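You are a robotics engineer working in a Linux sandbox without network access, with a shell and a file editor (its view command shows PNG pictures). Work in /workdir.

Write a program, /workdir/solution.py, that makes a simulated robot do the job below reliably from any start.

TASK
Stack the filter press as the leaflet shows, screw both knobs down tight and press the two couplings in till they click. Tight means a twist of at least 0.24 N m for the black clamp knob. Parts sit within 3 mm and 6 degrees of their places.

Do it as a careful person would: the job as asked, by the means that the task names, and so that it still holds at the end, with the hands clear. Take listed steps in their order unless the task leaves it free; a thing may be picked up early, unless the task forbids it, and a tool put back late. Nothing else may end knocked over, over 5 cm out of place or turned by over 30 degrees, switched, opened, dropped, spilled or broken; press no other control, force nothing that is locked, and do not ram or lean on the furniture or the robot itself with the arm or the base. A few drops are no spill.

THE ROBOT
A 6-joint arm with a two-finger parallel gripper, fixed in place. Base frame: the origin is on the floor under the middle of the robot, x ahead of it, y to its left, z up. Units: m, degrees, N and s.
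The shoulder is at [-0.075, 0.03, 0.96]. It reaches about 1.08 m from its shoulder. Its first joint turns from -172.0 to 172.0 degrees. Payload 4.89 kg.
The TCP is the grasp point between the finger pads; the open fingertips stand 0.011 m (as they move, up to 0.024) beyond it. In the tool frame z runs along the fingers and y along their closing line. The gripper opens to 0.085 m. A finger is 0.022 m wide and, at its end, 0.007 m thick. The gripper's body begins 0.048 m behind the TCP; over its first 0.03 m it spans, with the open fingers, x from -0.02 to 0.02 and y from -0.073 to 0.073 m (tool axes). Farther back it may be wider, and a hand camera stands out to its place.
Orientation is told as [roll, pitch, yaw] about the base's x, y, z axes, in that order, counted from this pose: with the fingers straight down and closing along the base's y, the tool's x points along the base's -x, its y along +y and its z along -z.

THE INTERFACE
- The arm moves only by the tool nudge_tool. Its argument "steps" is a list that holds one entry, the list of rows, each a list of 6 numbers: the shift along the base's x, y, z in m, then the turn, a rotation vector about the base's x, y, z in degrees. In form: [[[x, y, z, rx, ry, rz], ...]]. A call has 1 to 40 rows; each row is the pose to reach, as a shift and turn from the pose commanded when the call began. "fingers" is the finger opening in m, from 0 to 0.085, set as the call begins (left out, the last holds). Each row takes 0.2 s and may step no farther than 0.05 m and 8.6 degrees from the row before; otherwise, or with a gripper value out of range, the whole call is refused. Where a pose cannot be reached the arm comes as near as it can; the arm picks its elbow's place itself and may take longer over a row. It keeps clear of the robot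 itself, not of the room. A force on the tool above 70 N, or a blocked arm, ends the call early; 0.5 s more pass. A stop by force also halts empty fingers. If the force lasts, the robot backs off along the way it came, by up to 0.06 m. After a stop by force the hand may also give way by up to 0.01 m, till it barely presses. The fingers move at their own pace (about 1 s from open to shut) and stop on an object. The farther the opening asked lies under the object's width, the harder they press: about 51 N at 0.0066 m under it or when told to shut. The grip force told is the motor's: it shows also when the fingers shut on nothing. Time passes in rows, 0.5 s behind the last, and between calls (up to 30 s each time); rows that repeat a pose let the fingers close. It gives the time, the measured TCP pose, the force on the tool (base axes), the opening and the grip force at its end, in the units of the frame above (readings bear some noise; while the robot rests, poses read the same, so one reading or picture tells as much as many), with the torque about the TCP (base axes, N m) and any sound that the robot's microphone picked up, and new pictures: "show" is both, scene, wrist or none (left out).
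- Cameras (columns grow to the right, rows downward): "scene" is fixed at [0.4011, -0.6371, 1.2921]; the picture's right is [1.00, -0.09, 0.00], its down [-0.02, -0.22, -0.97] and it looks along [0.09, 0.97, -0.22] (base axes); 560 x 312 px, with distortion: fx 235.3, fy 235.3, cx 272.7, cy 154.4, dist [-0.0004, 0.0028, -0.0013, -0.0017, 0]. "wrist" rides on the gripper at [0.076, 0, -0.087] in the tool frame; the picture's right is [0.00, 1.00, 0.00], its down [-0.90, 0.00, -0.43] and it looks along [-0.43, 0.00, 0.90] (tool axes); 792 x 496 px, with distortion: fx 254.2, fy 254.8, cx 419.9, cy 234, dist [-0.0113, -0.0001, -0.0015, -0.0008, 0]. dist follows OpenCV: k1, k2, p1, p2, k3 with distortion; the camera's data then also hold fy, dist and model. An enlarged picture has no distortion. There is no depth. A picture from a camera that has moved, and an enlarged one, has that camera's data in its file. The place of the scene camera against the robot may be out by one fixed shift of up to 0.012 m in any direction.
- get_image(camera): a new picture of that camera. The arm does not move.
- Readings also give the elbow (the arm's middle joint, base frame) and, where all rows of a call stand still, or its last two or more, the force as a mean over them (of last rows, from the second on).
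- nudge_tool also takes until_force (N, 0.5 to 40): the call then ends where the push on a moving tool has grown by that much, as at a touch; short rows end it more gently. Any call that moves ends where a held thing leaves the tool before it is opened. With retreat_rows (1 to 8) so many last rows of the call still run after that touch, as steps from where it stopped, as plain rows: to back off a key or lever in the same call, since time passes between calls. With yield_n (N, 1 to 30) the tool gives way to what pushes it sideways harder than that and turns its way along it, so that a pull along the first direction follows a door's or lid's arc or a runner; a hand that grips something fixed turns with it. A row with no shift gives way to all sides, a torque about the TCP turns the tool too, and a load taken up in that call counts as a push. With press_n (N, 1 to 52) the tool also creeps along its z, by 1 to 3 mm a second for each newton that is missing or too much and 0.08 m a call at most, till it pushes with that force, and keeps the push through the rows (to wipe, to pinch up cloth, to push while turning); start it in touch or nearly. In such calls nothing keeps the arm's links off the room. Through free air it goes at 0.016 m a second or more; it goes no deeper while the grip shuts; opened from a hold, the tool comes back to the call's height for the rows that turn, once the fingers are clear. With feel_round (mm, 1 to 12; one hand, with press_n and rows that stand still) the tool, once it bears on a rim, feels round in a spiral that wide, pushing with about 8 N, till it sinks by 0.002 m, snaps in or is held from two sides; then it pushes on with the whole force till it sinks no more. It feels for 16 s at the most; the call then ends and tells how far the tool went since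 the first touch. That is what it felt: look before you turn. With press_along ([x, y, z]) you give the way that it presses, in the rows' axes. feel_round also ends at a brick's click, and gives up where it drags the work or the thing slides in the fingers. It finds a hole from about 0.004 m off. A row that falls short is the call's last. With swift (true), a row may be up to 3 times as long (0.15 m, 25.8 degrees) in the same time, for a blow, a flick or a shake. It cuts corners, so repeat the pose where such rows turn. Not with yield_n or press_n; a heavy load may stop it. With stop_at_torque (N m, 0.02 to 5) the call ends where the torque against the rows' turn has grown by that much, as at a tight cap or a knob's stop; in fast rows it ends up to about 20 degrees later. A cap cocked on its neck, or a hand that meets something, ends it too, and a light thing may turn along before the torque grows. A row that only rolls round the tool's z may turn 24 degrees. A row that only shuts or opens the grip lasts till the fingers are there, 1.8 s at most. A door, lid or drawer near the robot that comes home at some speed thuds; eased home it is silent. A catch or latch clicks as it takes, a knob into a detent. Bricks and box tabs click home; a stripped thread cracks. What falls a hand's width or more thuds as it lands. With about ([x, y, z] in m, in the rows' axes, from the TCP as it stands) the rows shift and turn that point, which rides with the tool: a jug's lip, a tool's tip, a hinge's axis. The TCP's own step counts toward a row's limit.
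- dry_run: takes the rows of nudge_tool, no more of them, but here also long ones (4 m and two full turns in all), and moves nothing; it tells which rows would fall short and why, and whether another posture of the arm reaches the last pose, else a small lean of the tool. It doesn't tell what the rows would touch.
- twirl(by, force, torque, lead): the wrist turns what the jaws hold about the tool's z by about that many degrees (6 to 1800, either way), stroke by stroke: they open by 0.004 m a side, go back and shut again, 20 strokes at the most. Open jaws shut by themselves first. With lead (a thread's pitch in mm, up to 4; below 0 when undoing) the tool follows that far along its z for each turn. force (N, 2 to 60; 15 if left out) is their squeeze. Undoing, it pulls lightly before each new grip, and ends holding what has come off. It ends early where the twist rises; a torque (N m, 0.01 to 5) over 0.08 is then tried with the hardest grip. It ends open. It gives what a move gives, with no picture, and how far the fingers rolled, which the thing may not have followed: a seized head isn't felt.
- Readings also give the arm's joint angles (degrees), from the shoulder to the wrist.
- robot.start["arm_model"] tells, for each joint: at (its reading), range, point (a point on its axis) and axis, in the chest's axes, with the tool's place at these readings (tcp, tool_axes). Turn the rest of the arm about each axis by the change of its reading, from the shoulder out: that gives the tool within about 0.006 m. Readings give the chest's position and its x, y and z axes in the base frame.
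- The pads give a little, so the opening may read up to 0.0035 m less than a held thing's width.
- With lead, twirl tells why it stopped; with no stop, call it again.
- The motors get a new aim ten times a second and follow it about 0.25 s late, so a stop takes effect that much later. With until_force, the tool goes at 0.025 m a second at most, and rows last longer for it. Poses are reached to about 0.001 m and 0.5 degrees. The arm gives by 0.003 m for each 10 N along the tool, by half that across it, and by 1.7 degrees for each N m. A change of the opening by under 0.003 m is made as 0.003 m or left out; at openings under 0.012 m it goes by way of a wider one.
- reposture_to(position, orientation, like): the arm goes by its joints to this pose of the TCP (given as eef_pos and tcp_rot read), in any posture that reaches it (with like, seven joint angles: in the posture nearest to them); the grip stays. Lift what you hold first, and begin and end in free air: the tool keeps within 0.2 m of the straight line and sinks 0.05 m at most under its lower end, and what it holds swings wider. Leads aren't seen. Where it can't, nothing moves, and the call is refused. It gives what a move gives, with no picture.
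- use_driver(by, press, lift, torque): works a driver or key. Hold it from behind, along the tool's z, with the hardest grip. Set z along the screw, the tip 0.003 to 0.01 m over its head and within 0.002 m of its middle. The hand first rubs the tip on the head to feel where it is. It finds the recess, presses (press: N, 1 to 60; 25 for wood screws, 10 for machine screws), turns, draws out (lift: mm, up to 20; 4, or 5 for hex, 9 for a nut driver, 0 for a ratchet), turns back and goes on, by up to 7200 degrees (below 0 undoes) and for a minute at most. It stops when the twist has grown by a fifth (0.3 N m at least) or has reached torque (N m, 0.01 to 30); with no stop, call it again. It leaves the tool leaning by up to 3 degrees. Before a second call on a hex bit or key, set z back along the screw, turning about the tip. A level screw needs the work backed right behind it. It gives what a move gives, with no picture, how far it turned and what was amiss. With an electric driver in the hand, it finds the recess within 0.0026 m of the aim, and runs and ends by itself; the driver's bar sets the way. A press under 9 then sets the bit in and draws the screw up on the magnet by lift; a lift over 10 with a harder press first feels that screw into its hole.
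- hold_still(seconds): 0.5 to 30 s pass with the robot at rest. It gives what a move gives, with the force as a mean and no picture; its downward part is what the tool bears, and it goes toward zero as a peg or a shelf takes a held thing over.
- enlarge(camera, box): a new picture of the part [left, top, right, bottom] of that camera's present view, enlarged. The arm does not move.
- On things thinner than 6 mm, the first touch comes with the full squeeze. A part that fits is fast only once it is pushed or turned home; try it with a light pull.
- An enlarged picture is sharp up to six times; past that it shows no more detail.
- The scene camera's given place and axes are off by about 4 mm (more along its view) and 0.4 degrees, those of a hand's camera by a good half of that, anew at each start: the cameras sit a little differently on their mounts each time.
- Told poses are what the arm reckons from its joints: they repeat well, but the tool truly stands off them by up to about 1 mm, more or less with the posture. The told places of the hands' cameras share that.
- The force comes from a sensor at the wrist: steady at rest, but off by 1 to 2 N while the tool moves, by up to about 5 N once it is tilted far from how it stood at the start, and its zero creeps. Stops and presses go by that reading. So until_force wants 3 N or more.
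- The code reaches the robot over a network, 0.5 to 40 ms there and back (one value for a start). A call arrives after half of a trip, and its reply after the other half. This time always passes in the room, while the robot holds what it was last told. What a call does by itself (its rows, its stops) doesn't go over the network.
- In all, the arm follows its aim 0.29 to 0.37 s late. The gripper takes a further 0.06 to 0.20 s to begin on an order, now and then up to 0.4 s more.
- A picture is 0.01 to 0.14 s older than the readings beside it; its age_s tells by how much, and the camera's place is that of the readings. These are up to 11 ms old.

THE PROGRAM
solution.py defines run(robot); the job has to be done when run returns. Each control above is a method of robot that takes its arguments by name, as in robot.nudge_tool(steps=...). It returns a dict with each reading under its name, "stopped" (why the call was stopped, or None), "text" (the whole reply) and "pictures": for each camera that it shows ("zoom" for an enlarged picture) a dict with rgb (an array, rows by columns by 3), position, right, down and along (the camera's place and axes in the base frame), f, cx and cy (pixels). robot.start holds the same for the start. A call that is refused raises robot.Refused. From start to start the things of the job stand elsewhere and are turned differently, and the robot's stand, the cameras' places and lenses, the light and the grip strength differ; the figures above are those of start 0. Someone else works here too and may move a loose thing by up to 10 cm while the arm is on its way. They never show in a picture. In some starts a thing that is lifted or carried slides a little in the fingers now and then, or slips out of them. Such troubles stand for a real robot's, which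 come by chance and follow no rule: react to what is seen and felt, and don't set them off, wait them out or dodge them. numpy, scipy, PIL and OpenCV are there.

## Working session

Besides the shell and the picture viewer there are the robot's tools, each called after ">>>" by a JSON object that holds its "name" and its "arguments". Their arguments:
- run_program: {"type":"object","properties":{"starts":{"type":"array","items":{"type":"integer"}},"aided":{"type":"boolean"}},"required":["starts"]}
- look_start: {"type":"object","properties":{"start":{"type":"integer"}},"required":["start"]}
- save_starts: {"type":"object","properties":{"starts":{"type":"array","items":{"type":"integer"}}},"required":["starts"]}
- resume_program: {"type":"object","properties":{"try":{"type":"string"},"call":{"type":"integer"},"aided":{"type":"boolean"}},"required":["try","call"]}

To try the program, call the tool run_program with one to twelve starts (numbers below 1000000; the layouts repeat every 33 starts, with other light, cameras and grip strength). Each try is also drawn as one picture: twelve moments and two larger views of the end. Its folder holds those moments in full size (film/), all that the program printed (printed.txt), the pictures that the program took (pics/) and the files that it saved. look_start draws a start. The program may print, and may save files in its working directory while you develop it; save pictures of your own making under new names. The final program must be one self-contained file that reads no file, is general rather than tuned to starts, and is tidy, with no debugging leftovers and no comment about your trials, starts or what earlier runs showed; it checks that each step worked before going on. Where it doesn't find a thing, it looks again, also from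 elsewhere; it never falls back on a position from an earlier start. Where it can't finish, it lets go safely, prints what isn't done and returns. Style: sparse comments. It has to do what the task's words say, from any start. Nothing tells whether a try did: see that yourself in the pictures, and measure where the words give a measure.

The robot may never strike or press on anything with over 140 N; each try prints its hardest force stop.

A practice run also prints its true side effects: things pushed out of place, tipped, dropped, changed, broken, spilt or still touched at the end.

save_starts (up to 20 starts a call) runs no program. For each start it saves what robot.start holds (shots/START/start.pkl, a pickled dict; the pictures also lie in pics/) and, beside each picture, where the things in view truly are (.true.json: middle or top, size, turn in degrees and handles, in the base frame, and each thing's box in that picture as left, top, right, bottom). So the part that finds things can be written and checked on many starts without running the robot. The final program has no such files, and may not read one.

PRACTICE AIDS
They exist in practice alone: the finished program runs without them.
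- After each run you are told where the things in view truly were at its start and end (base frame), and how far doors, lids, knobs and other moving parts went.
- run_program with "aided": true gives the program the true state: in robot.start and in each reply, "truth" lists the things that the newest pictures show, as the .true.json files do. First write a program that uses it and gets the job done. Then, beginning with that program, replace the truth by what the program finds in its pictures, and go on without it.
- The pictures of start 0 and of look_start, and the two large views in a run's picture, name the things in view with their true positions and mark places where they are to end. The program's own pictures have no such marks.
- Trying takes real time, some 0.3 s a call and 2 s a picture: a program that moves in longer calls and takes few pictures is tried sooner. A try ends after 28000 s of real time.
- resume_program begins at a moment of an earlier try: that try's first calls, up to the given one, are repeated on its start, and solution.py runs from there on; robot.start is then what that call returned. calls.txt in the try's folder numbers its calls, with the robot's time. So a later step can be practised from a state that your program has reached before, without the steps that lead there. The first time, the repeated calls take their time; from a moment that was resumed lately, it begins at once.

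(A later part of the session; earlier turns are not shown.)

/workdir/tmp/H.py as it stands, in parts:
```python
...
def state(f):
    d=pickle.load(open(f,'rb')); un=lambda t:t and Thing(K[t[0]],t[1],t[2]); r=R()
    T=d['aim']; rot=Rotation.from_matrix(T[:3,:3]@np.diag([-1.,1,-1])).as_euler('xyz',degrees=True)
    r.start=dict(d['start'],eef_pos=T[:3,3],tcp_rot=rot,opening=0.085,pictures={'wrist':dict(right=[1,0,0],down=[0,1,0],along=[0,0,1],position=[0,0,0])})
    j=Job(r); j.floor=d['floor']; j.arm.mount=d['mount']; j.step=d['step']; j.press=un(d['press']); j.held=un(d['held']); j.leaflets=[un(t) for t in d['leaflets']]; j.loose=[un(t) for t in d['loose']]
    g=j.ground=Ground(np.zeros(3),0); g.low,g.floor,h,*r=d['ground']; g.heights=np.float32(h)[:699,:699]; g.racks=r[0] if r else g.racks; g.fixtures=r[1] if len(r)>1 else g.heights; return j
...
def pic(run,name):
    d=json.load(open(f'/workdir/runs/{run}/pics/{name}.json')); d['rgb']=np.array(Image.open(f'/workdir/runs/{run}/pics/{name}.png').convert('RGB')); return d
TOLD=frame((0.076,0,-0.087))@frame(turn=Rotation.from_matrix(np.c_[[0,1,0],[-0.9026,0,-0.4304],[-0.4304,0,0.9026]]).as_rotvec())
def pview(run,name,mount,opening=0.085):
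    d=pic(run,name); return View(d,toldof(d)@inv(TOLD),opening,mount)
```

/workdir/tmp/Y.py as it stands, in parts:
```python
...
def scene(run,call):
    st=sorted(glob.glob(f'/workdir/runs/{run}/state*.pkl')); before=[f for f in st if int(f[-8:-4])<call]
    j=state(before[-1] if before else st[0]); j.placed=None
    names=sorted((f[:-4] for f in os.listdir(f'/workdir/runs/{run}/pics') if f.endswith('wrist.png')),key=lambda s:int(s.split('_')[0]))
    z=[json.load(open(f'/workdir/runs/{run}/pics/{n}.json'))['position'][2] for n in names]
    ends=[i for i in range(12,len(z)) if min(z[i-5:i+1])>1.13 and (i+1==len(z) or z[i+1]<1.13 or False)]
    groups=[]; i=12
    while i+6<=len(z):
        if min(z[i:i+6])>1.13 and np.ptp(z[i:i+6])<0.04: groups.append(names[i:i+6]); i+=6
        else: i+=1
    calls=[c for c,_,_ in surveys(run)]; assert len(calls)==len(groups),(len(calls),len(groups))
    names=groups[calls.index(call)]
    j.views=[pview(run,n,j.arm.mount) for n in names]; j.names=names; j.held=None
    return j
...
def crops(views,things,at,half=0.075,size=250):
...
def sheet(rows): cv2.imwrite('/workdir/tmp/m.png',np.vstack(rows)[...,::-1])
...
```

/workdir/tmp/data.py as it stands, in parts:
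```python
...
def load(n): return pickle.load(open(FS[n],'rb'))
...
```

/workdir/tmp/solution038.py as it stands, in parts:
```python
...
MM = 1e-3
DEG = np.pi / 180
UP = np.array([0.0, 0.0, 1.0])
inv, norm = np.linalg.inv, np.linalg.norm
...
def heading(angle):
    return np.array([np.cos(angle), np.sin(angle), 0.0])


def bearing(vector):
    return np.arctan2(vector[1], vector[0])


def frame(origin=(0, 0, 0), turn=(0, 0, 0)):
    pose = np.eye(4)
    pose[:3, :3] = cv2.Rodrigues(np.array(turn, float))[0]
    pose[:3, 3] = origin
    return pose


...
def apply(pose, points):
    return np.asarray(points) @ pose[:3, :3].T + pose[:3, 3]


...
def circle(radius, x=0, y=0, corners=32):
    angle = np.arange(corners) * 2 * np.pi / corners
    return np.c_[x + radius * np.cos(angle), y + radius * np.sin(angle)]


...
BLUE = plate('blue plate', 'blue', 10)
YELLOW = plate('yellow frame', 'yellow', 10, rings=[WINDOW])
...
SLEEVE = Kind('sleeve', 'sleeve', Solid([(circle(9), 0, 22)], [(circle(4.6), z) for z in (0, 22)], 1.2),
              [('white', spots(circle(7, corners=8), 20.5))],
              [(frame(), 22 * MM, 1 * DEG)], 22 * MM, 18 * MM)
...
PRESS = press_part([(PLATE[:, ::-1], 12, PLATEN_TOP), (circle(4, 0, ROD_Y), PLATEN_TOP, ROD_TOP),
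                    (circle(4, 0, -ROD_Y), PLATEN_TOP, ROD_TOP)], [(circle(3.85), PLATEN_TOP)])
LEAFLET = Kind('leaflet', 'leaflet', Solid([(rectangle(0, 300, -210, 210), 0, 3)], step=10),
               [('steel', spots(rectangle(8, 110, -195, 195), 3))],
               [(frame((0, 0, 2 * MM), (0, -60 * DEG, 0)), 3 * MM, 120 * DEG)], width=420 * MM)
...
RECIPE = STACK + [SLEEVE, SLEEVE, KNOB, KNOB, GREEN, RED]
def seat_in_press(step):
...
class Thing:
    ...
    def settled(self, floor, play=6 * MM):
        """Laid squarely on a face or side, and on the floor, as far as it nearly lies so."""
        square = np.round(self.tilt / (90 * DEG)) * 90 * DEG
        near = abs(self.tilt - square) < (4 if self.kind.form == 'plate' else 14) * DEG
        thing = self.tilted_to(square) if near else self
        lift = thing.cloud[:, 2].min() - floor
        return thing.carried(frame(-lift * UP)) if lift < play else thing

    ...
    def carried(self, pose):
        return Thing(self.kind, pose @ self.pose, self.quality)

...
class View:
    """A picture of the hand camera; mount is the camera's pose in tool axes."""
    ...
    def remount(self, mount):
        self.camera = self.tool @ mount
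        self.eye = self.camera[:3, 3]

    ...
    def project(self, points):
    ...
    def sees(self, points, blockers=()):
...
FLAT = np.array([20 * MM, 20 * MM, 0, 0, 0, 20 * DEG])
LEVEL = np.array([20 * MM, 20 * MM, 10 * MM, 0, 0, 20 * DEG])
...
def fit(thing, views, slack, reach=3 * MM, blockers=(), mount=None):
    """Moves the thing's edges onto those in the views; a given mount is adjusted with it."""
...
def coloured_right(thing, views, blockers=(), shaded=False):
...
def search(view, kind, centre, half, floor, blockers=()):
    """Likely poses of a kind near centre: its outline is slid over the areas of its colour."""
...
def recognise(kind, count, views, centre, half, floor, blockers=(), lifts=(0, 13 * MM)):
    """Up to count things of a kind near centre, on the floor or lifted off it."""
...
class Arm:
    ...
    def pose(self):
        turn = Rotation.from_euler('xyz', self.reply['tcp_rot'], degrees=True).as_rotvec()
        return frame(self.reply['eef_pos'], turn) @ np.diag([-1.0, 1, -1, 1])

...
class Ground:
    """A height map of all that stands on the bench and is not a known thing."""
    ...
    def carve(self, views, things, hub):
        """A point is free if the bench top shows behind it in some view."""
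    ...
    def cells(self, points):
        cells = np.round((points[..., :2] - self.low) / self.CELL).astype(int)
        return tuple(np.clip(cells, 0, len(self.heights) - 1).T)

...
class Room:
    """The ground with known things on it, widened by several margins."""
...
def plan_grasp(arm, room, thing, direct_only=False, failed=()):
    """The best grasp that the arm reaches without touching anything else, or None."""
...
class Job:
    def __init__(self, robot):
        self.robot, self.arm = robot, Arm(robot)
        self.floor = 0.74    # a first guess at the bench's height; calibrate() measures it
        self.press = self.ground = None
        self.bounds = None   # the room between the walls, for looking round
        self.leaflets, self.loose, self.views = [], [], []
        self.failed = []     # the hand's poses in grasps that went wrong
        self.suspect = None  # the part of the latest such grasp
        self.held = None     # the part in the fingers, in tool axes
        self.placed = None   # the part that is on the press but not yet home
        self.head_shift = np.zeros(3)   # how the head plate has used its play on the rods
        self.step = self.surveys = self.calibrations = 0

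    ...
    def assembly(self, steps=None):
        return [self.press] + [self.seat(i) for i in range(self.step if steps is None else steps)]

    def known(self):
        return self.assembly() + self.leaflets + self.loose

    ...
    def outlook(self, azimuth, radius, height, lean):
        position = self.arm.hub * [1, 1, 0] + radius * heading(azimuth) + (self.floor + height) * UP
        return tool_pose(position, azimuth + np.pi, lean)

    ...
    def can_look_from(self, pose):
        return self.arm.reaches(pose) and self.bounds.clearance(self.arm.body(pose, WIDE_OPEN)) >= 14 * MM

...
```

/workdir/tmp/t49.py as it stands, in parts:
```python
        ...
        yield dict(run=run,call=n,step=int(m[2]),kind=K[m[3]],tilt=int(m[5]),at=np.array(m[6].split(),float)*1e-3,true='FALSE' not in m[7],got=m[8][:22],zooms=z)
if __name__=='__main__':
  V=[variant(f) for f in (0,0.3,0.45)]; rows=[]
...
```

```bash
cd /workdir && cat tmp/mt.py; python3 - <<'EOF'
import json,os
for run in ('038_start38','038_start48','038_start49'):
    names=sorted((f[:-5] for f in os.listdir(f'runs/{run}/pics') if f.endswith('wrist.json')),key=lambda s:int(s.split('_')[0]))
    print(run,' '.join(f"{n.split('_')[0]}:{json.load(open(f'runs/{run}/pics/{n}.json'))['position'][2]:.2f}" for n in names[17:]))
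EOF
```

```text
import sys,cv2,numpy as np,glob
# usage: mt.py cols width files...
cols,w=int(sys.argv[1]),int(sys.argv[2]); fs=sys.argv[3:]
h=int(w*0.626); ims=[]
for f in fs:
    a=cv2.imread(f); a=cv2.resize(a,(w,h),interpolation=cv2.INTER_AREA if a.shape[1]>w else cv2.INTER_CUBIC); cv2.putText(a,f.split('/')[-1][:-4],(4,14),0,0.45,(0,255,255),1); ims.append(a)
while len(ims)%cols: ims.append(ims[0]*0)
cv2.imwrite('/workdir/tmp/m.png',np.vstack([np.hstack(ims[i:i+cols]) for i in range(0,len(ims),cols)]))
038_start38 060:1.20 062:1.20 065:1.20 067:1.18 070:1.18 072:1.18 077:0.90 085:0.90 090:1.02 100:1.03 102:1.03 107:0.90 115:0.90 120:1.01 130:1.03 132:1.03 137:0.90 144:0.90 149:1.02 159:1.03 161:1.03 166:0.90 173:0.90 178:1.02 188:1.03 190:1.03 196:0.92 203:0.92 209:1.03 219:1.03 221:1.03 225:0.90 233:0.90 237:1.02 247:1.03 249:1.03 253:0.87 261:0.87 264:0.85 271:0.90 279:0.90 283:1.02 293:1.03 295:1.03 299:0.90 306:0.90 311:1.01 320:1.03 322:1.03 327:0.90 334:0.90 338:1.02 348:1.03 350:1.03 354:0.91 361:0.91 364:0.89 372:0.90 379:0.90 383:1.02 393:1.03 395:1.03 399:0.94 406:0.94 411:0.92 418:0.91 425:0.91 430:1.03 439:1.03 441:1.03 445:0.91 453:1.16 455:1.16 457:1.16 459:1.14 461:1.14 463:1.14 469:1.20 471:1.20 473:1.20 475:1.18 477:1.18 479:1.18 485:1.16 487:1.16 489:1.16 491:1.14 493:1.14 495:1.14 501:1.20 503:1.20 505:1.20 507:1.18 509:1.18 511:1.18 514:0.91 522:0.91 526:1.03 535:1.03 537:1.03 541:0.91 549:0.91 553:1.03 567:1.03 569:1.03 573:0.91 581:0.91 585:1.03 599:1.03 601:1.03 611:0.90 618:0.90 621:0.88 628:0.93 635:0.93 639:0.84 651:0.81 658:1.03 679:0.89 686:0.89 689:0.88 697:0.93 705:0.93 710:0.92 724:0.89 730:1.03
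038_start48 060:1.20 062:1.20 065:1.20 067:1.18 070:1.18 072:1.18 077:0.90 090:1.16 092:1.16 095:1.16 097:1.14 099:1.14 102:1.14 105:1.16 108:1.16 111:1.16 116:0.90 124:0.90 129:1.02 139:1.03 141:1.03 145:0.90 153:0.90 157:1.01 167:1.03 169:1.03 174:0.90 182:0.90 186:1.02 196:1.03 198:1.03 202:0.90 210:0.90 214:1.02 224:1.03 226:1.03 230:0.90 238:0.90 242:1.01 252:1.03 254:1.03 258:0.90 266:0.90 270:1.02 280:1.03 282:1.03 286:0.90 293:0.90 297:1.02 307:1.03 309:1.03 313:0.90 321:0.90 325:1.01 334:1.03 336:1.03 342:0.90 349:0.90 354:1.02 364:1.03 366:1.03 370:0.90 377:0.90 382:1.02 391:1.03 393:1.03 397:0.91 405:0.91 409:1.03 418:1.03 420:1.03 424:0.91 432:0.91 436:1.03 445:1.03 447:1.03 451:0.91 459:0.91 463:1.03 478:1.03 480:1.03 484:0.91 491:0.91 495:1.03 510:1.03 512:1.03 521:0.90 528:0.90 531:0.88 538:0.93 546:0.93 550:0.84 564:0.81 570:1.03 595:0.90 602:0.90 605:0.82 612:0.93 619:0.93 624:0.92 637:0.90 643:1.03
038_start49 060:0.92 064:1.20 066:1.20 069:1.20 071:1.18 074:1.18 076:1.18 081:0.90 089:0.90 094:1.02 104:1.03 106:1.03 111:0.90 119:0.90 124:1.01 134:1.03 136:1.03 141:0.90 148:0.90 153:1.02 163:1.03 165:1.03 170:0.90 177:0.90 182:1.02 192:1.03 194:1.03 198:0.90 206:0.90 210:1.01 220:1.03 222:1.03 228:0.90 235:0.90 241:1.02 250:1.03 252:1.03 257:0.90 264:0.90 268:1.02 278:1.03 280:1.03 284:0.90 292:0.90 296:1.01 305:1.03 307:1.03 313:0.90 320:0.90 326:1.02 335:1.03 337:1.03 342:0.90 353:1.16 355:1.16 358:1.16 360:1.14 362:1.14 364:1.14 368:0.90 375:0.90 379:1.02 389:1.03 391:1.03 395:0.89 402:0.89 405:0.87 413:0.91 420:0.91 424:1.03 433:1.03 435:1.03 440:0.86 447:0.86 450:0.83 457:0.91 465:0.91 469:1.03 478:1.03 480:1.03 484:0.91 492:0.91 496:1.03 510:1.03 512:1.03 517:0.90 524:0.90 527:0.88 534:0.91 541:0.91 545:1.03 560:1.03 562:1.03 572:0.93 579:0.93 583:0.83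 595:0.81 601:1.03 623:0.90 630:0.90 633:0.88 640:0.93 647:0.93 651:0.92 664:0.90 670:1.03
```

```bash
cd /workdir && P=runs/038_start38/pics; python3 tmp/mt.py 3 660 $P/062_wrist.png $P/070_wrist.png $P/445_wrist.png $P/453_wrist.png $P/461_wrist.png $P/463_wrist.png $P/501_wrist.png $P/509_wrist.png $P/514_wrist.png
```

```text
(no output)
```

View /workdir/tmp/m.png

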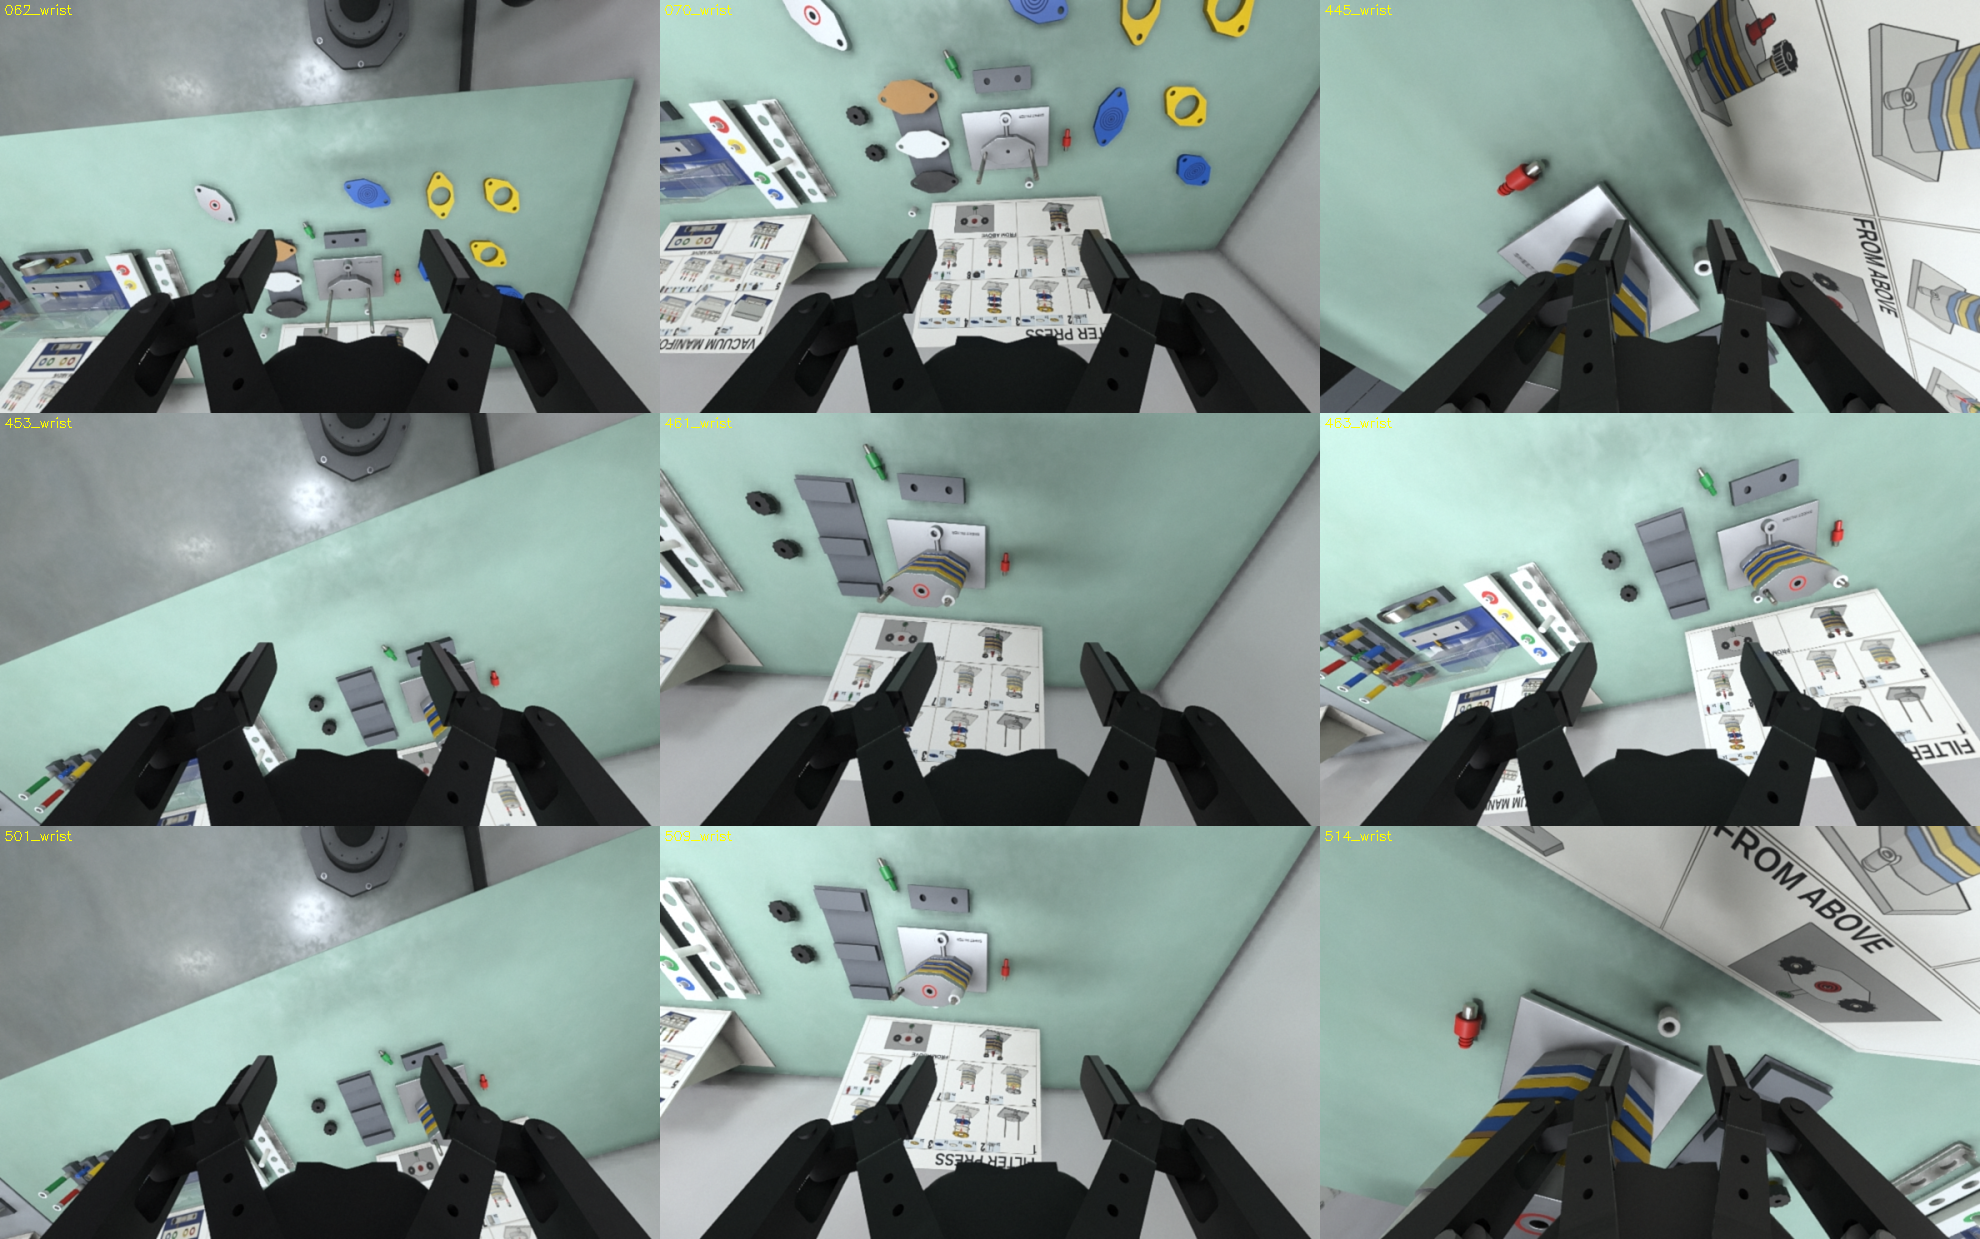

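```bash
cd /workdir && A=runs/038_start48/pics; B=runs/038_start49/pics; ls $A | sed -n '/^07[0-9]\|^08\|^09\|^10\|^11/p' | grep png | tr '\n' ' '; sed -n 62,84p runs/038_start48/calls.txt | tr '\n' ';'; python3 tmp/mt.py 3 660 $A/062_wrist.png $A/077_wrist.png $A/092_wrist.png $B/074_wrist.png $B/342_wrist.png $B/362_wrist.png
```

```text
070_wrist.png 072_wrist.png 077_wrist.png 078_zoom.png 090_wrist.png 092_wrist.png 095_wrist.png 097_wrist.png 099_wrist.png 102_wrist.png 105_wrist.png 106_zoom.png 108_wrist.png 109_zoom.png 111_wrist.png 112_zoom.png 116_wrist.png 117_zoom.png 62 115.9 s nudge_tool;63 123.4 s nudge_tool;64 123.4 s get_image;65 123.4 s enlarge;66 124.6 s nudge_tool;67 125.7 s nudge_tool;68 127.9 s nudge_tool;69 129.8 s nudge_tool;70 131.5 s nudge_tool;71 133.2 s nudge_tool;72 136.8 s nudge_tool;73 141.7 s nudge_tool;74 143.7 s nudge_tool;75 143.7 s get_image;76 146.5 s nudge_tool;77 146.5 s get_image;78 149.5 s nudge_tool;79 149.5 s get_image;80 152.5 s nudge_tool;81 152.5 s get_image;82 155.9 s nudge_tool;83 155.9 s get_image;84 159.1 s nudge_tool;
```

View /workdir/tmp/m.png

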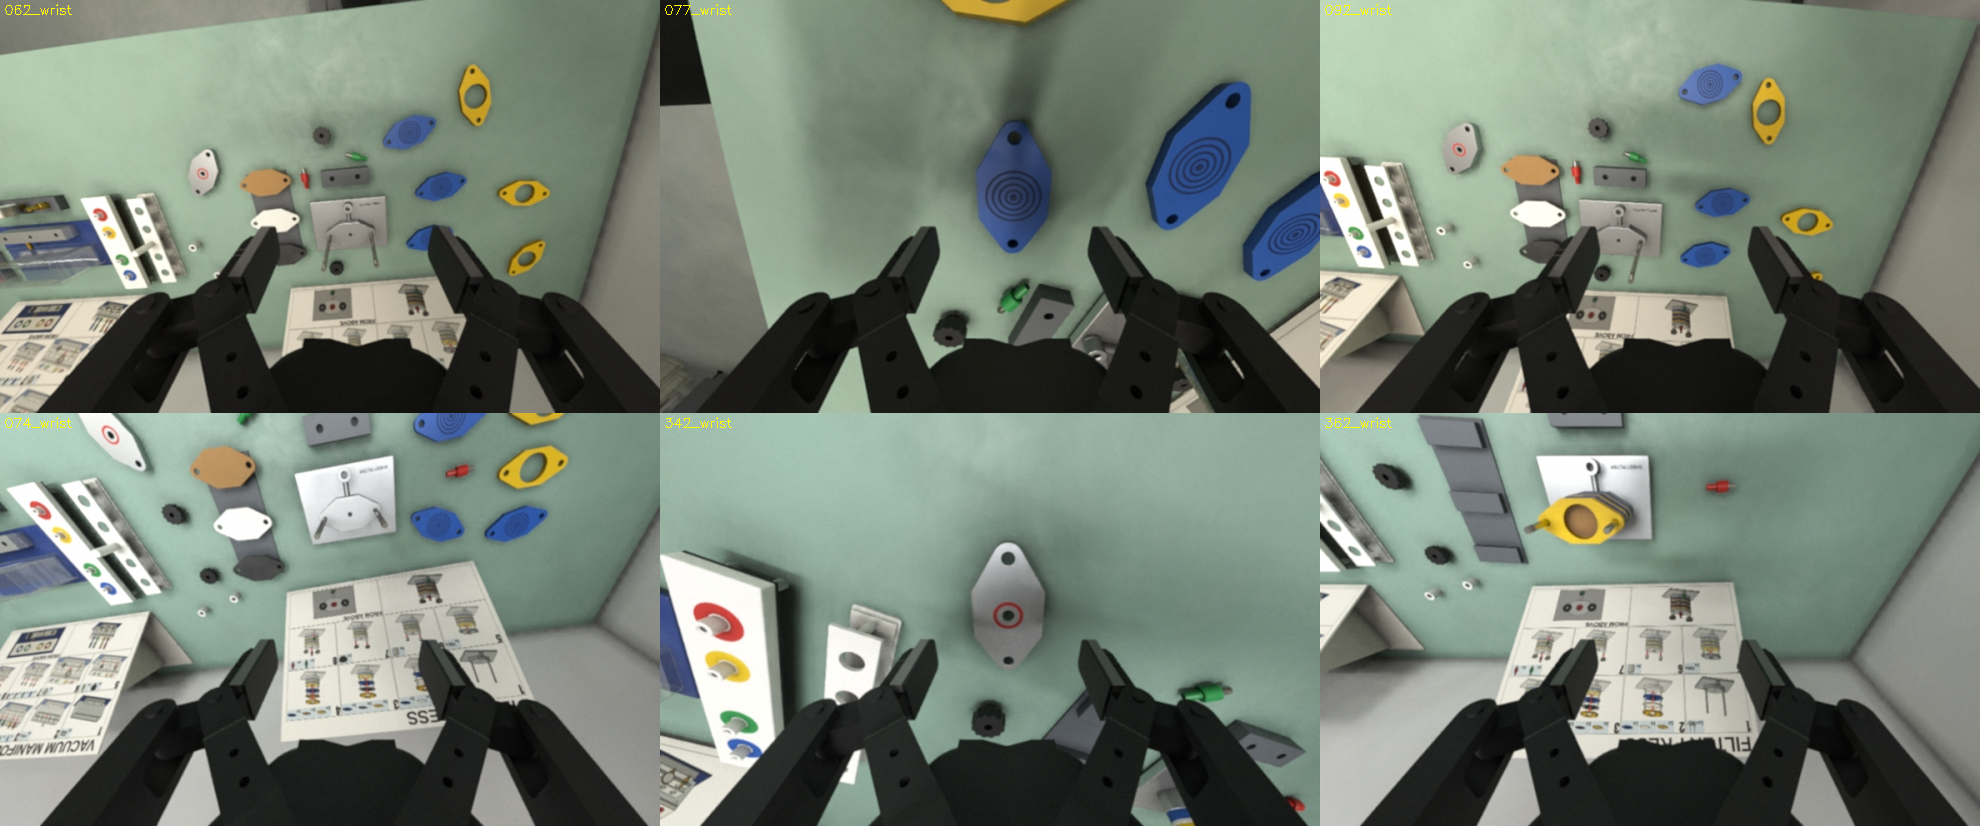

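```bash
cd /workdir && B=runs/038_start49/pics; python3 tmp/mt.py 2 660 $B/064_wrist.png $B/353_wrist.png $B/066_wrist.png $B/355_wrist.png
```

```text
(no output)
```

View /workdir/tmp/m.png

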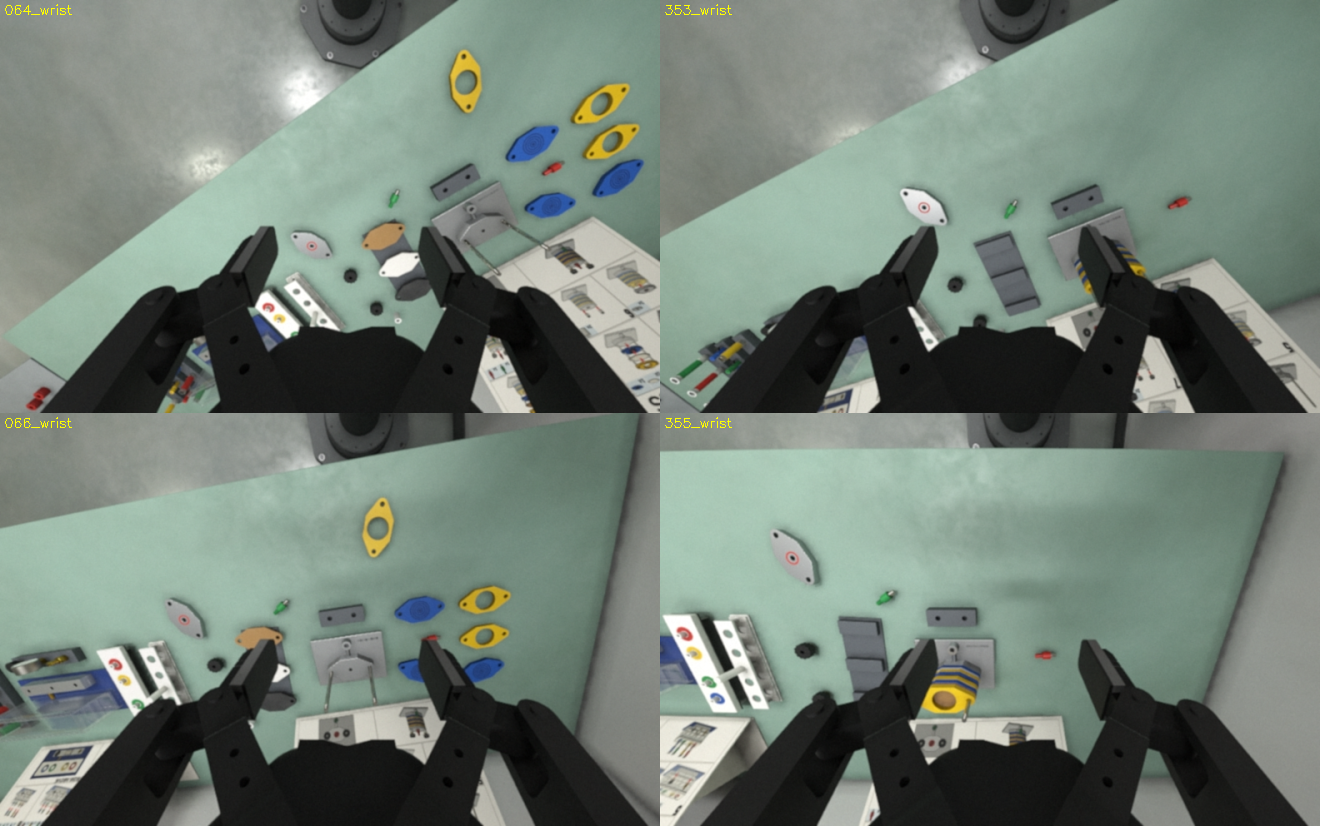

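```bash
cd /workdir/tmp && export OMP_NUM_THREADS=1 && cat > t56.py <<'EOF'
from Y import *
import collections
def first_states():
    out={}
    for run in sorted(glob.glob('/workdir/runs/03[4-7]_start*')):
        n=int(run.split('start')[1])
        for f in sorted(glob.glob(run+'/state*.pkl')):
            d=pickle.load(open(f,'rb'))
            if d['step']==0 and len(d['loose'])==16 and d['leaflets'] and 'bounds' in d and len(d['ground'])>3: out[n]=f; break
            if d['step']>0: break
    return out
def load_job(f):
    j=state(f); d=pickle.load(open(f,'rb')); w=Ground(np.zeros(3),j.floor); w.low=j.ground.low; w.heights=np.float32(d['bounds']); j.bounds=Room(w,[j.press]); return j
PIC=pic('038_start38','062_wrist')
def fake(j,pose):
    v=copy(V0); v.tool=pose; v.remount(j.arm.mount); return v
V0=View(PIC,frame(),0.085,frame())
def survey_poses(j,k):
    azimuth = bearing(j.press.middle - j.arm.hub) + (0, 9, -9)[k % 3] * DEG
    height = (0.36, 0.32)[k % 2]
    return [p for p in [j.outlook(azimuth + turn * DEG, radius, height, lean * DEG) for turn, radius, lean in ((-24, 0.52, 8), (0, 0.52, 8), (27, 0.52, 8),(25, 0.76, -8), (0, 0.76, -8), (-22, 0.76, -8))] if j.can_look_from(p)]
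if __name__=='__main__':
    rng=np.random.default_rng(int(sys.argv[1])); F=first_states(); print(sorted(F)); cases=[]; total=0
    for n in sorted(F)[int(sys.argv[1])::2]:
        j=load_job(F[n]); allp=list(j.loose)
        for t in allp:
            if t.kind.form=='plate': continue
            j.step=RECIPE.index(t.kind); j.loose=[u for u in allp if u.kind in RECIPE[j.step:]]
            room=j.room(t); free=cv2.distanceTransform(np.uint8(room.heights==0),cv2.DIST_L2,5)*Ground.CELL
            k=0
            for _ in range(200):
                m=t.carried(frame(rng.uniform(.04,.1)*heading(rng.uniform(0,7))))
                if free[j.ground.cells(m.cloud)].min()<0.010: continue
                k+=1; total+=1
                if norm((m.middle-j.press.middle)[:2])<0.2 or norm((m.middle-j.arm.hub)[:2])>1.05:
                    g=plan_grasp(j.arm,room,m); bl=j.assembly()+j.leaflets
                    vis=[sorted((fake(j,p).sees(m.cloud,bl).mean() for p in survey_poses(j,s)),reverse=True) for s in (1,2,3)]
                    cases.append((n,j.step,pack:=(m.kind.name,m.pose),g and g.cost,vis,apply(inv(j.press.pose),m.middle),norm((m.middle-j.arm.hub)[:2])))
                if k==8: break
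    pickle.dump((total,cases),open(f'mc{sys.argv[1]}.pkl','wb'))
EOF
(timeout 560 python3 t56.py 0 & timeout 560 python3 t56.py 1; wait)
```

```text
[0, 1, 2, 4, 6, 8, 9, 10, 12, 13, 14, 15, 16, 17, 18, 19, 20, 21, 22, 23, 24, 25, 26, 27, 28, 29, 30, 31, 32]
[0, 1, 2, 4, 6, 8, 9, 10, 12, 13, 14, 15, 16, 17, 18, 19, 20, 21, 22, 23, 24, 25, 26, 27, 28, 29, 30, 31, 32]
```

```bash
cd /workdir/tmp && cat > t57.py <<'EOF'
import pickle,numpy as np
np.set_printoptions(precision=2,suppress=True,linewidth=170)
T=0;C=[]
for i in (0,1):
    t,c=pickle.load(open(f'mc{i}.pkl','rb')); T+=t; C+=c
print(T,len(C),'no grasp',sum(c[3] is None for c in C),'hidden (2nd best view <0.9 in first survey)',sum(c[4][0][1]<0.9 for c in C),'best<0.9 first',sum(c[4][0][0]<0.9 for c in C),'best<0.9 all',sum(max(v[0] for v in c[4])<0.9 for c in C))
for c in C:
    if c[3] is None or c[4][0][0]<0.9: print(c[0],c[2][0],c[3] and round(c[3],1),(c[5]*1e3).round(),round(c[6],2),np.array([v[:2] for v in c[4]]).ravel())
EOF
python3 t57.py
```

```text
1392 299 no grasp 27 hidden (2nd best view <0.9 in first survey) 24 best<0.9 first 0 best<0.9 all 0
6 knob None [ 228. -413.   11.] 1.08 [1.   0.66 1.   1.   1.   1.  ]
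6 knob None [ 282. -413.   11.] 1.13 [1.   0.86 1.   1.   1.   1.  ]
6 knob None [ 250. -371.   11.] 1.08 [1. 1. 1. 1. 1. 1.]
6 knob None [ 213. -441.   11.] 1.07 [1.   0.05 1.   1.   1.   1.  ]
6 knob None [ 249. -386.   11.] 1.09 [1. 1. 1. 1. 1. 1.]
6 knob None [ 260. -334.   11.] 1.08 [1. 1. 1. 1. 1. 1.]
16 sleeve None [ 236. -426.   11.] 1.11 [1.   1.   1.   0.92 1.   1.  ]
16 sleeve None [ 234. -428.   11.] 1.11 [1.   1.   1.   0.94 1.   1.  ]
16 sleeve None [ 192. -479.   11.] 1.1 [1.  0.2 1.  1.  1.  1. ]
16 sleeve None [ 256. -392.   11.] 1.11 [1. 1. 1. 1. 1. 1.]
16 sleeve None [ 219. -403.   11.] 1.08 [1.   1.   1.   0.85 1.   1.  ]
26 sleeve None [ 236. -387.   11.] 1.08 [1. 1. 1. 1. 1. 1.]
26 sleeve None [ 273. -334.   11.] 1.1 [1.   1.   1.   0.92 1.   0.94]
26 sleeve None [ 286. -390.   11.] 1.13 [1.   1.   1.   0.74 1.   1.  ]
26 sleeve None [ 287. -334.   11.] 1.11 [1.   0.99 1.   0.61 1.   0.84]
1 knob None [ 311. -293.   10.] 1.07 [1.   0.   1.   0.62 1.   0.38]
1 knob None [ 339. -269.   10.] 1.1 [1.   0.   0.67 0.64 1.   0.  ]
19 sleeve None [ 195. -320.   11.] 1.1 [1.   1.   1.   1.   1.   0.09]
19 sleeve None [ 211. -302.   11.] 1.1 [1.   0.94 1.   0.69 1.   0.  ]
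21 knob None [ 229. -308.   10.] 1.09 [1.   1.   1.   1.   1.   0.53]
21 knob None [ 216. -280.   10.] 1.08 [1.   1.   1.   1.   1.   0.47]
21 knob None [ 220. -228.   10.] 1.07 [1.   0.17 1.   0.98 0.94 0.  ]
27 knob None [ 276. -280.   10.] 1.1 [1.   0.86 1.   0.63 1.   0.  ]
27 knob None [ 256. -273.   10.] 1.08 [1.   0.98 1.   0.96 1.   0.38]
27 knob None [ 291. -244.   10.] 1.1 [1.  0.  1.  1.  0.9 0. ]
31 knob None [ 265. -376.   10.] 1.1 [1.   1.   1.   0.82 1.   1.  ]
31 knob None [ 254. -328.   10.] 1.08 [1. 1. 1. 1. 1. 1.]
```

```bash
cd /workdir/tmp && export OMP_NUM_THREADS=1 && cat > Z.py <<'EOF'
from Y import *
def allpics(run): return sorted((f[:-4] for f in os.listdir(f'/workdir/runs/{run}/pics') if f.endswith('.png') and 'scene' not in f),key=lambda s:int(s.split('_')[0]))
def recal(run):
    """mount and floor of a clean run, from its calibration pictures"""
    names=allpics(run); zs=[]
    for a,b in zip(names[3:],names[4:]):
        if 'zoom' in b: zs.append(b)
        elif 'wrist' in a and zs and len(zs)>8: break
    mount=TOLD.copy(); top=pview(run,names[2],mount); z0=pview(run,zs[0],mount)
    c=top.eye*[1,1,0]+0.3*heading(bearing(top.eye))+.74*UP
    P=[p for k in (BLUE,YELLOW) for p in recognise(k,3,[top],c,0.6,0.74,lifts=(0,))]
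    plate=min(P,key=lambda p:norm(z0.project(p.middle)-z0.size/2)); views=[]
    for z in zs:
        views.append(pview(run,z,mount)); plate=fit(plate,views,LEVEL,10*MM,mount=mount if len(views)>1 else None)
    return mount,plate.pose[2,3],plate.quality
EOF
cat > t58.py <<'EOF'
from Z import *
run='038_start38'; mount,floor,q=recal(run); print(mount[:3,3],floor,q)
G={k:[pview(run,f'{i:03d}_wrist',mount) for i in range(k,k+11,2)] for k in (453,469,485,501)}
press=Thing(PRESS,frame((0.695,0.539,floor),45*DEG*UP)); 
stack=lambda p:[Thing(RECIPE[i],p.pose@seat_in_press(i)) for i in range(11)]
press=fit(press,G[453],FLAT,10*MM,stack(press)); print(press.quality); A=[press]+stack(press)
L=recognise(LEAFLET,1,G[453],apply(press.pose,(0.2,0,0)),0.3,floor,A,lifts=(0,))
s=recognise(SLEEVE,1,G[501],press.middle,.55,floor,A+L)[0]; print(s.middle,s.quality,apply(inv(press.pose),s.middle))
rows=[]
for k,V in G.items():
    print(k,[round(v.sees(s.cloud,A+L).mean(),2) for v in V],[ [round(g.quality,2) for g in search(v,SLEEVE,press.middle,.55,floor+6.5*MM,A+L) if norm(g.middle-s.middle)<.02] for v in V], round(fit(s,V,LEVEL,3*MM,A+L).quality,2),coloured_right(s,V,A+L),[(t.middle,t.quality) for t in recognise(SLEEVE,1,V,press.middle,.55,floor,A+L)])
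    rows.append(crops(V,[s],s.middle,0.05,230))
sheet(rows); pickle.dump((mount,floor,press.pose,s.pose),open('c38.pkl','wb'))
EOF
python3 t58.py
```

```text
[ 0.0782  0.0012 -0.0887] 0.7399839218407667 0.9850505050505051
0.7049525816649105
[0.7733 0.5771 0.7519] 0.8870967741935484 [ 0.0819 -0.0291  0.0119]
453 [np.float64(0.0), np.float64(0.0), np.float64(0.0), np.float64(1.0), np.float64(0.0), np.float64(0.84)] [[], [], [], [np.float32(0.82)], [], [np.float32(0.82)]] 0.84 True [(array([0.7734, 0.5772, 0.7515]), np.float64(0.834061135371179))]
469 [np.float64(0.09), np.float64(0.0), np.float64(0.0), np.float64(0.12), np.float64(0.41), np.float64(1.0)] [[], [], [], [], [], [np.float32(0.8)]] 0.89 True [(array([0.774 , 0.5779, 0.7519]), np.float64(0.8939393939393939))]
485 [np.float64(0.0), np.float64(0.0), np.float64(0.0), np.float64(0.7), np.float64(0.0), np.float64(1.0)] [[], [], [], [np.float32(0.48)], [], [np.float32(0.86)]] 0.86 True [(array([0.7736, 0.5768, 0.7517]), np.float64(0.8709677419354839))]
501 [np.float64(0.0), np.float64(0.0), np.float64(0.0), np.float64(1.0), np.float64(0.09), np.float64(0.92)] [[], [], [], [np.float32(0.79)], [], [np.float32(0.83)]] 0.88 True [(array([0.7733, 0.5771, 0.7519]), np.float64(0.8870967741935484))]
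```

View /workdir/tmp/m.png

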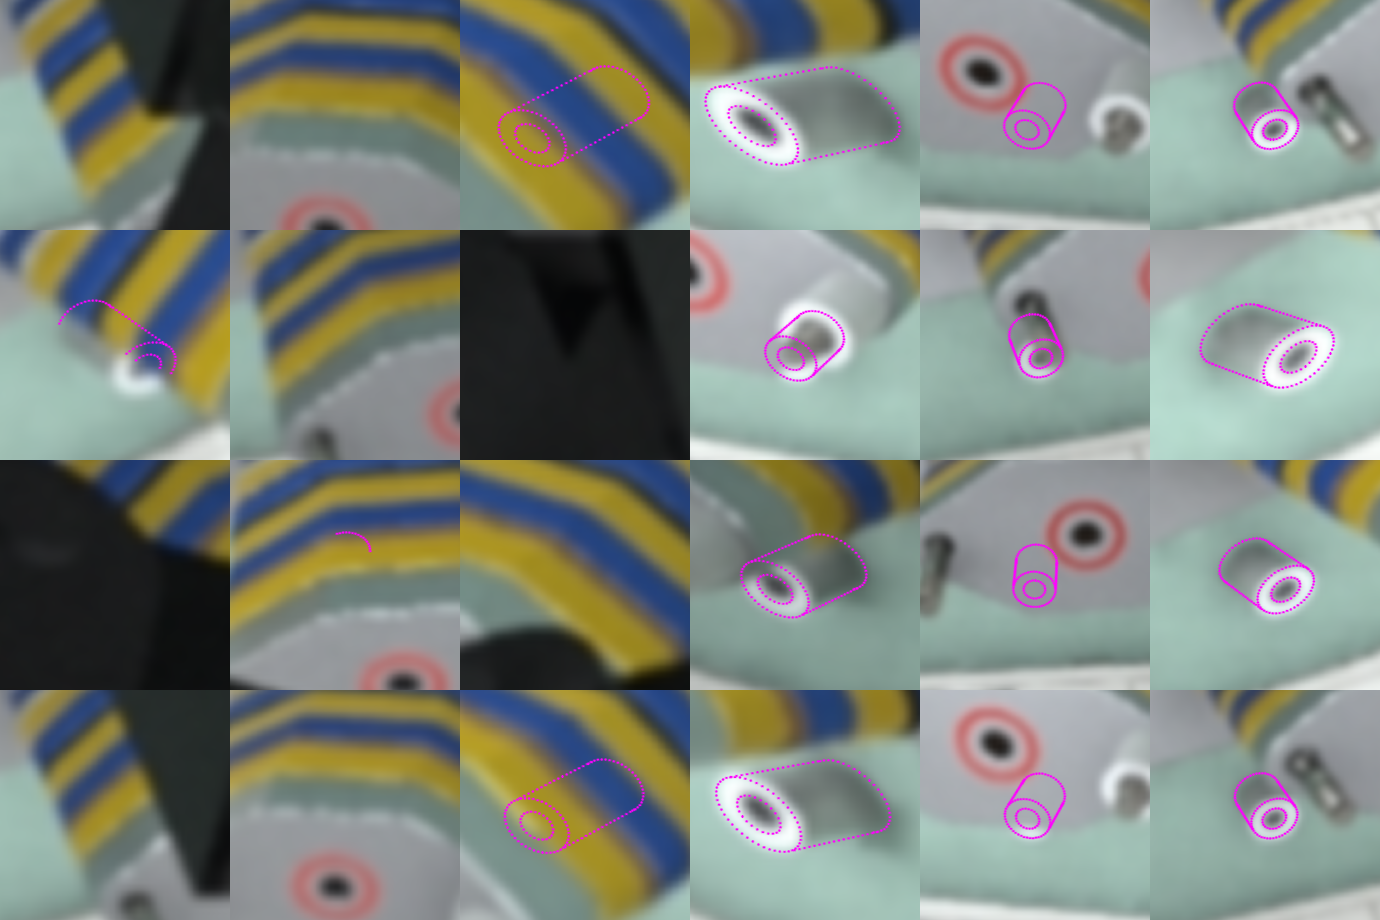

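```bash
cd /workdir/tmp && export OMP_NUM_THREADS=1 && cat > t59.py <<'EOF'
from Z import *
run='038_start38'; mount,floor,pp,sp=pickle.load(open('c38.pkl','rb'))
j=state(sorted(glob.glob('/workdir/runs/035_start5/state*.pkl')+glob.glob('/workdir/runs/034_start5/state*.pkl')+glob.glob('/workdir/runs/037_start0/state*.pkl'))[0]); print(j.arm.hub)
j.arm.mount=mount; j.floor=floor; j.press=Thing(PRESS,pp); j.step=11; j.ground=Ground(j.press.middle,floor); j.ground.fixtures=j.ground.heights.copy()
ims=[]
for k in (453,469,485,501):
    V=[pview(run,f'{i:03d}_wrist',mount) for i in range(k,k+11,2)]; A=j.assembly()
    j.leaflets=recognise(LEAFLET,1,V,apply(pp,(0.2,0,0)),0.3,floor,A,lifts=(0,)); left=RECIPE[11:]
    j.loose=[t.settled(floor) for kind in dict.fromkeys(left) for t in recognise(kind,left.count(kind),V,j.press.middle,.55,floor,A+j.leaflets)]
    j.ground.carve(V,j.known(),j.arm.hub); s=j.loose[0]; room=j.room(s); g=plan_grasp(j.arm,room,s); print(k,len(j.leaflets),len(j.loose),g and g.cost)
    c=np.array(j.ground.cells(j.press.middle)); sl=(slice(c[0]-110,c[0]+110),slice(c[1]-110,c[1]+110))
    im=np.dstack([np.clip(h[sl]/.16,0,1)**.5*255 for h in (j.ground.heights,room.heights,room.heights)]).astype(np.uint8).copy()
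    q=np.array(j.ground.cells(s.middle))-c+110; cv2.circle(im,(int(q[1]),int(q[0])),4,(255,0,0),-1); ims.append(cv2.resize(im,None,fx=2,fy=2,interpolation=cv2.INTER_NEAREST))
sheet([np.hstack(ims)])
EOF
python3 t59.py
```

```text
[0.0599 0.     0.96  ]
453 1 5 None
469 1 5 None
485 1 5 None
501 1 5 None
```

View /workdir/tmp/m.png

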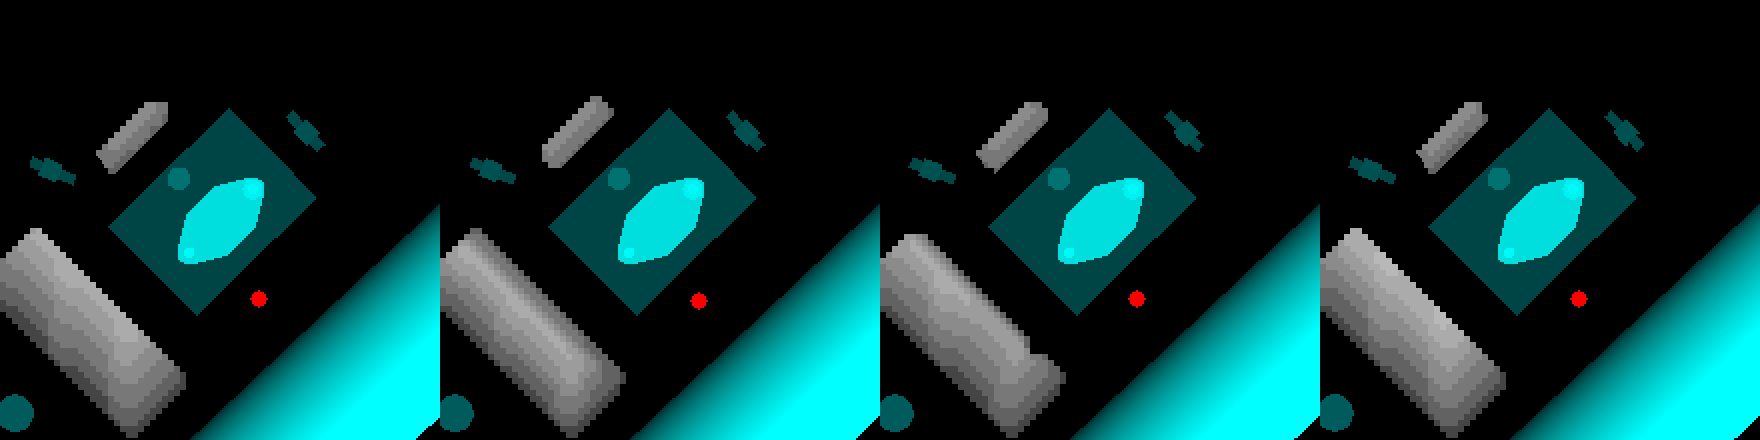

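>>> {"name": "save_starts", "arguments": {"starts": [38]}}

```text
shots/38: start.pkl, pics/000_scene.true.json, pics/000_wrist.true.json
```

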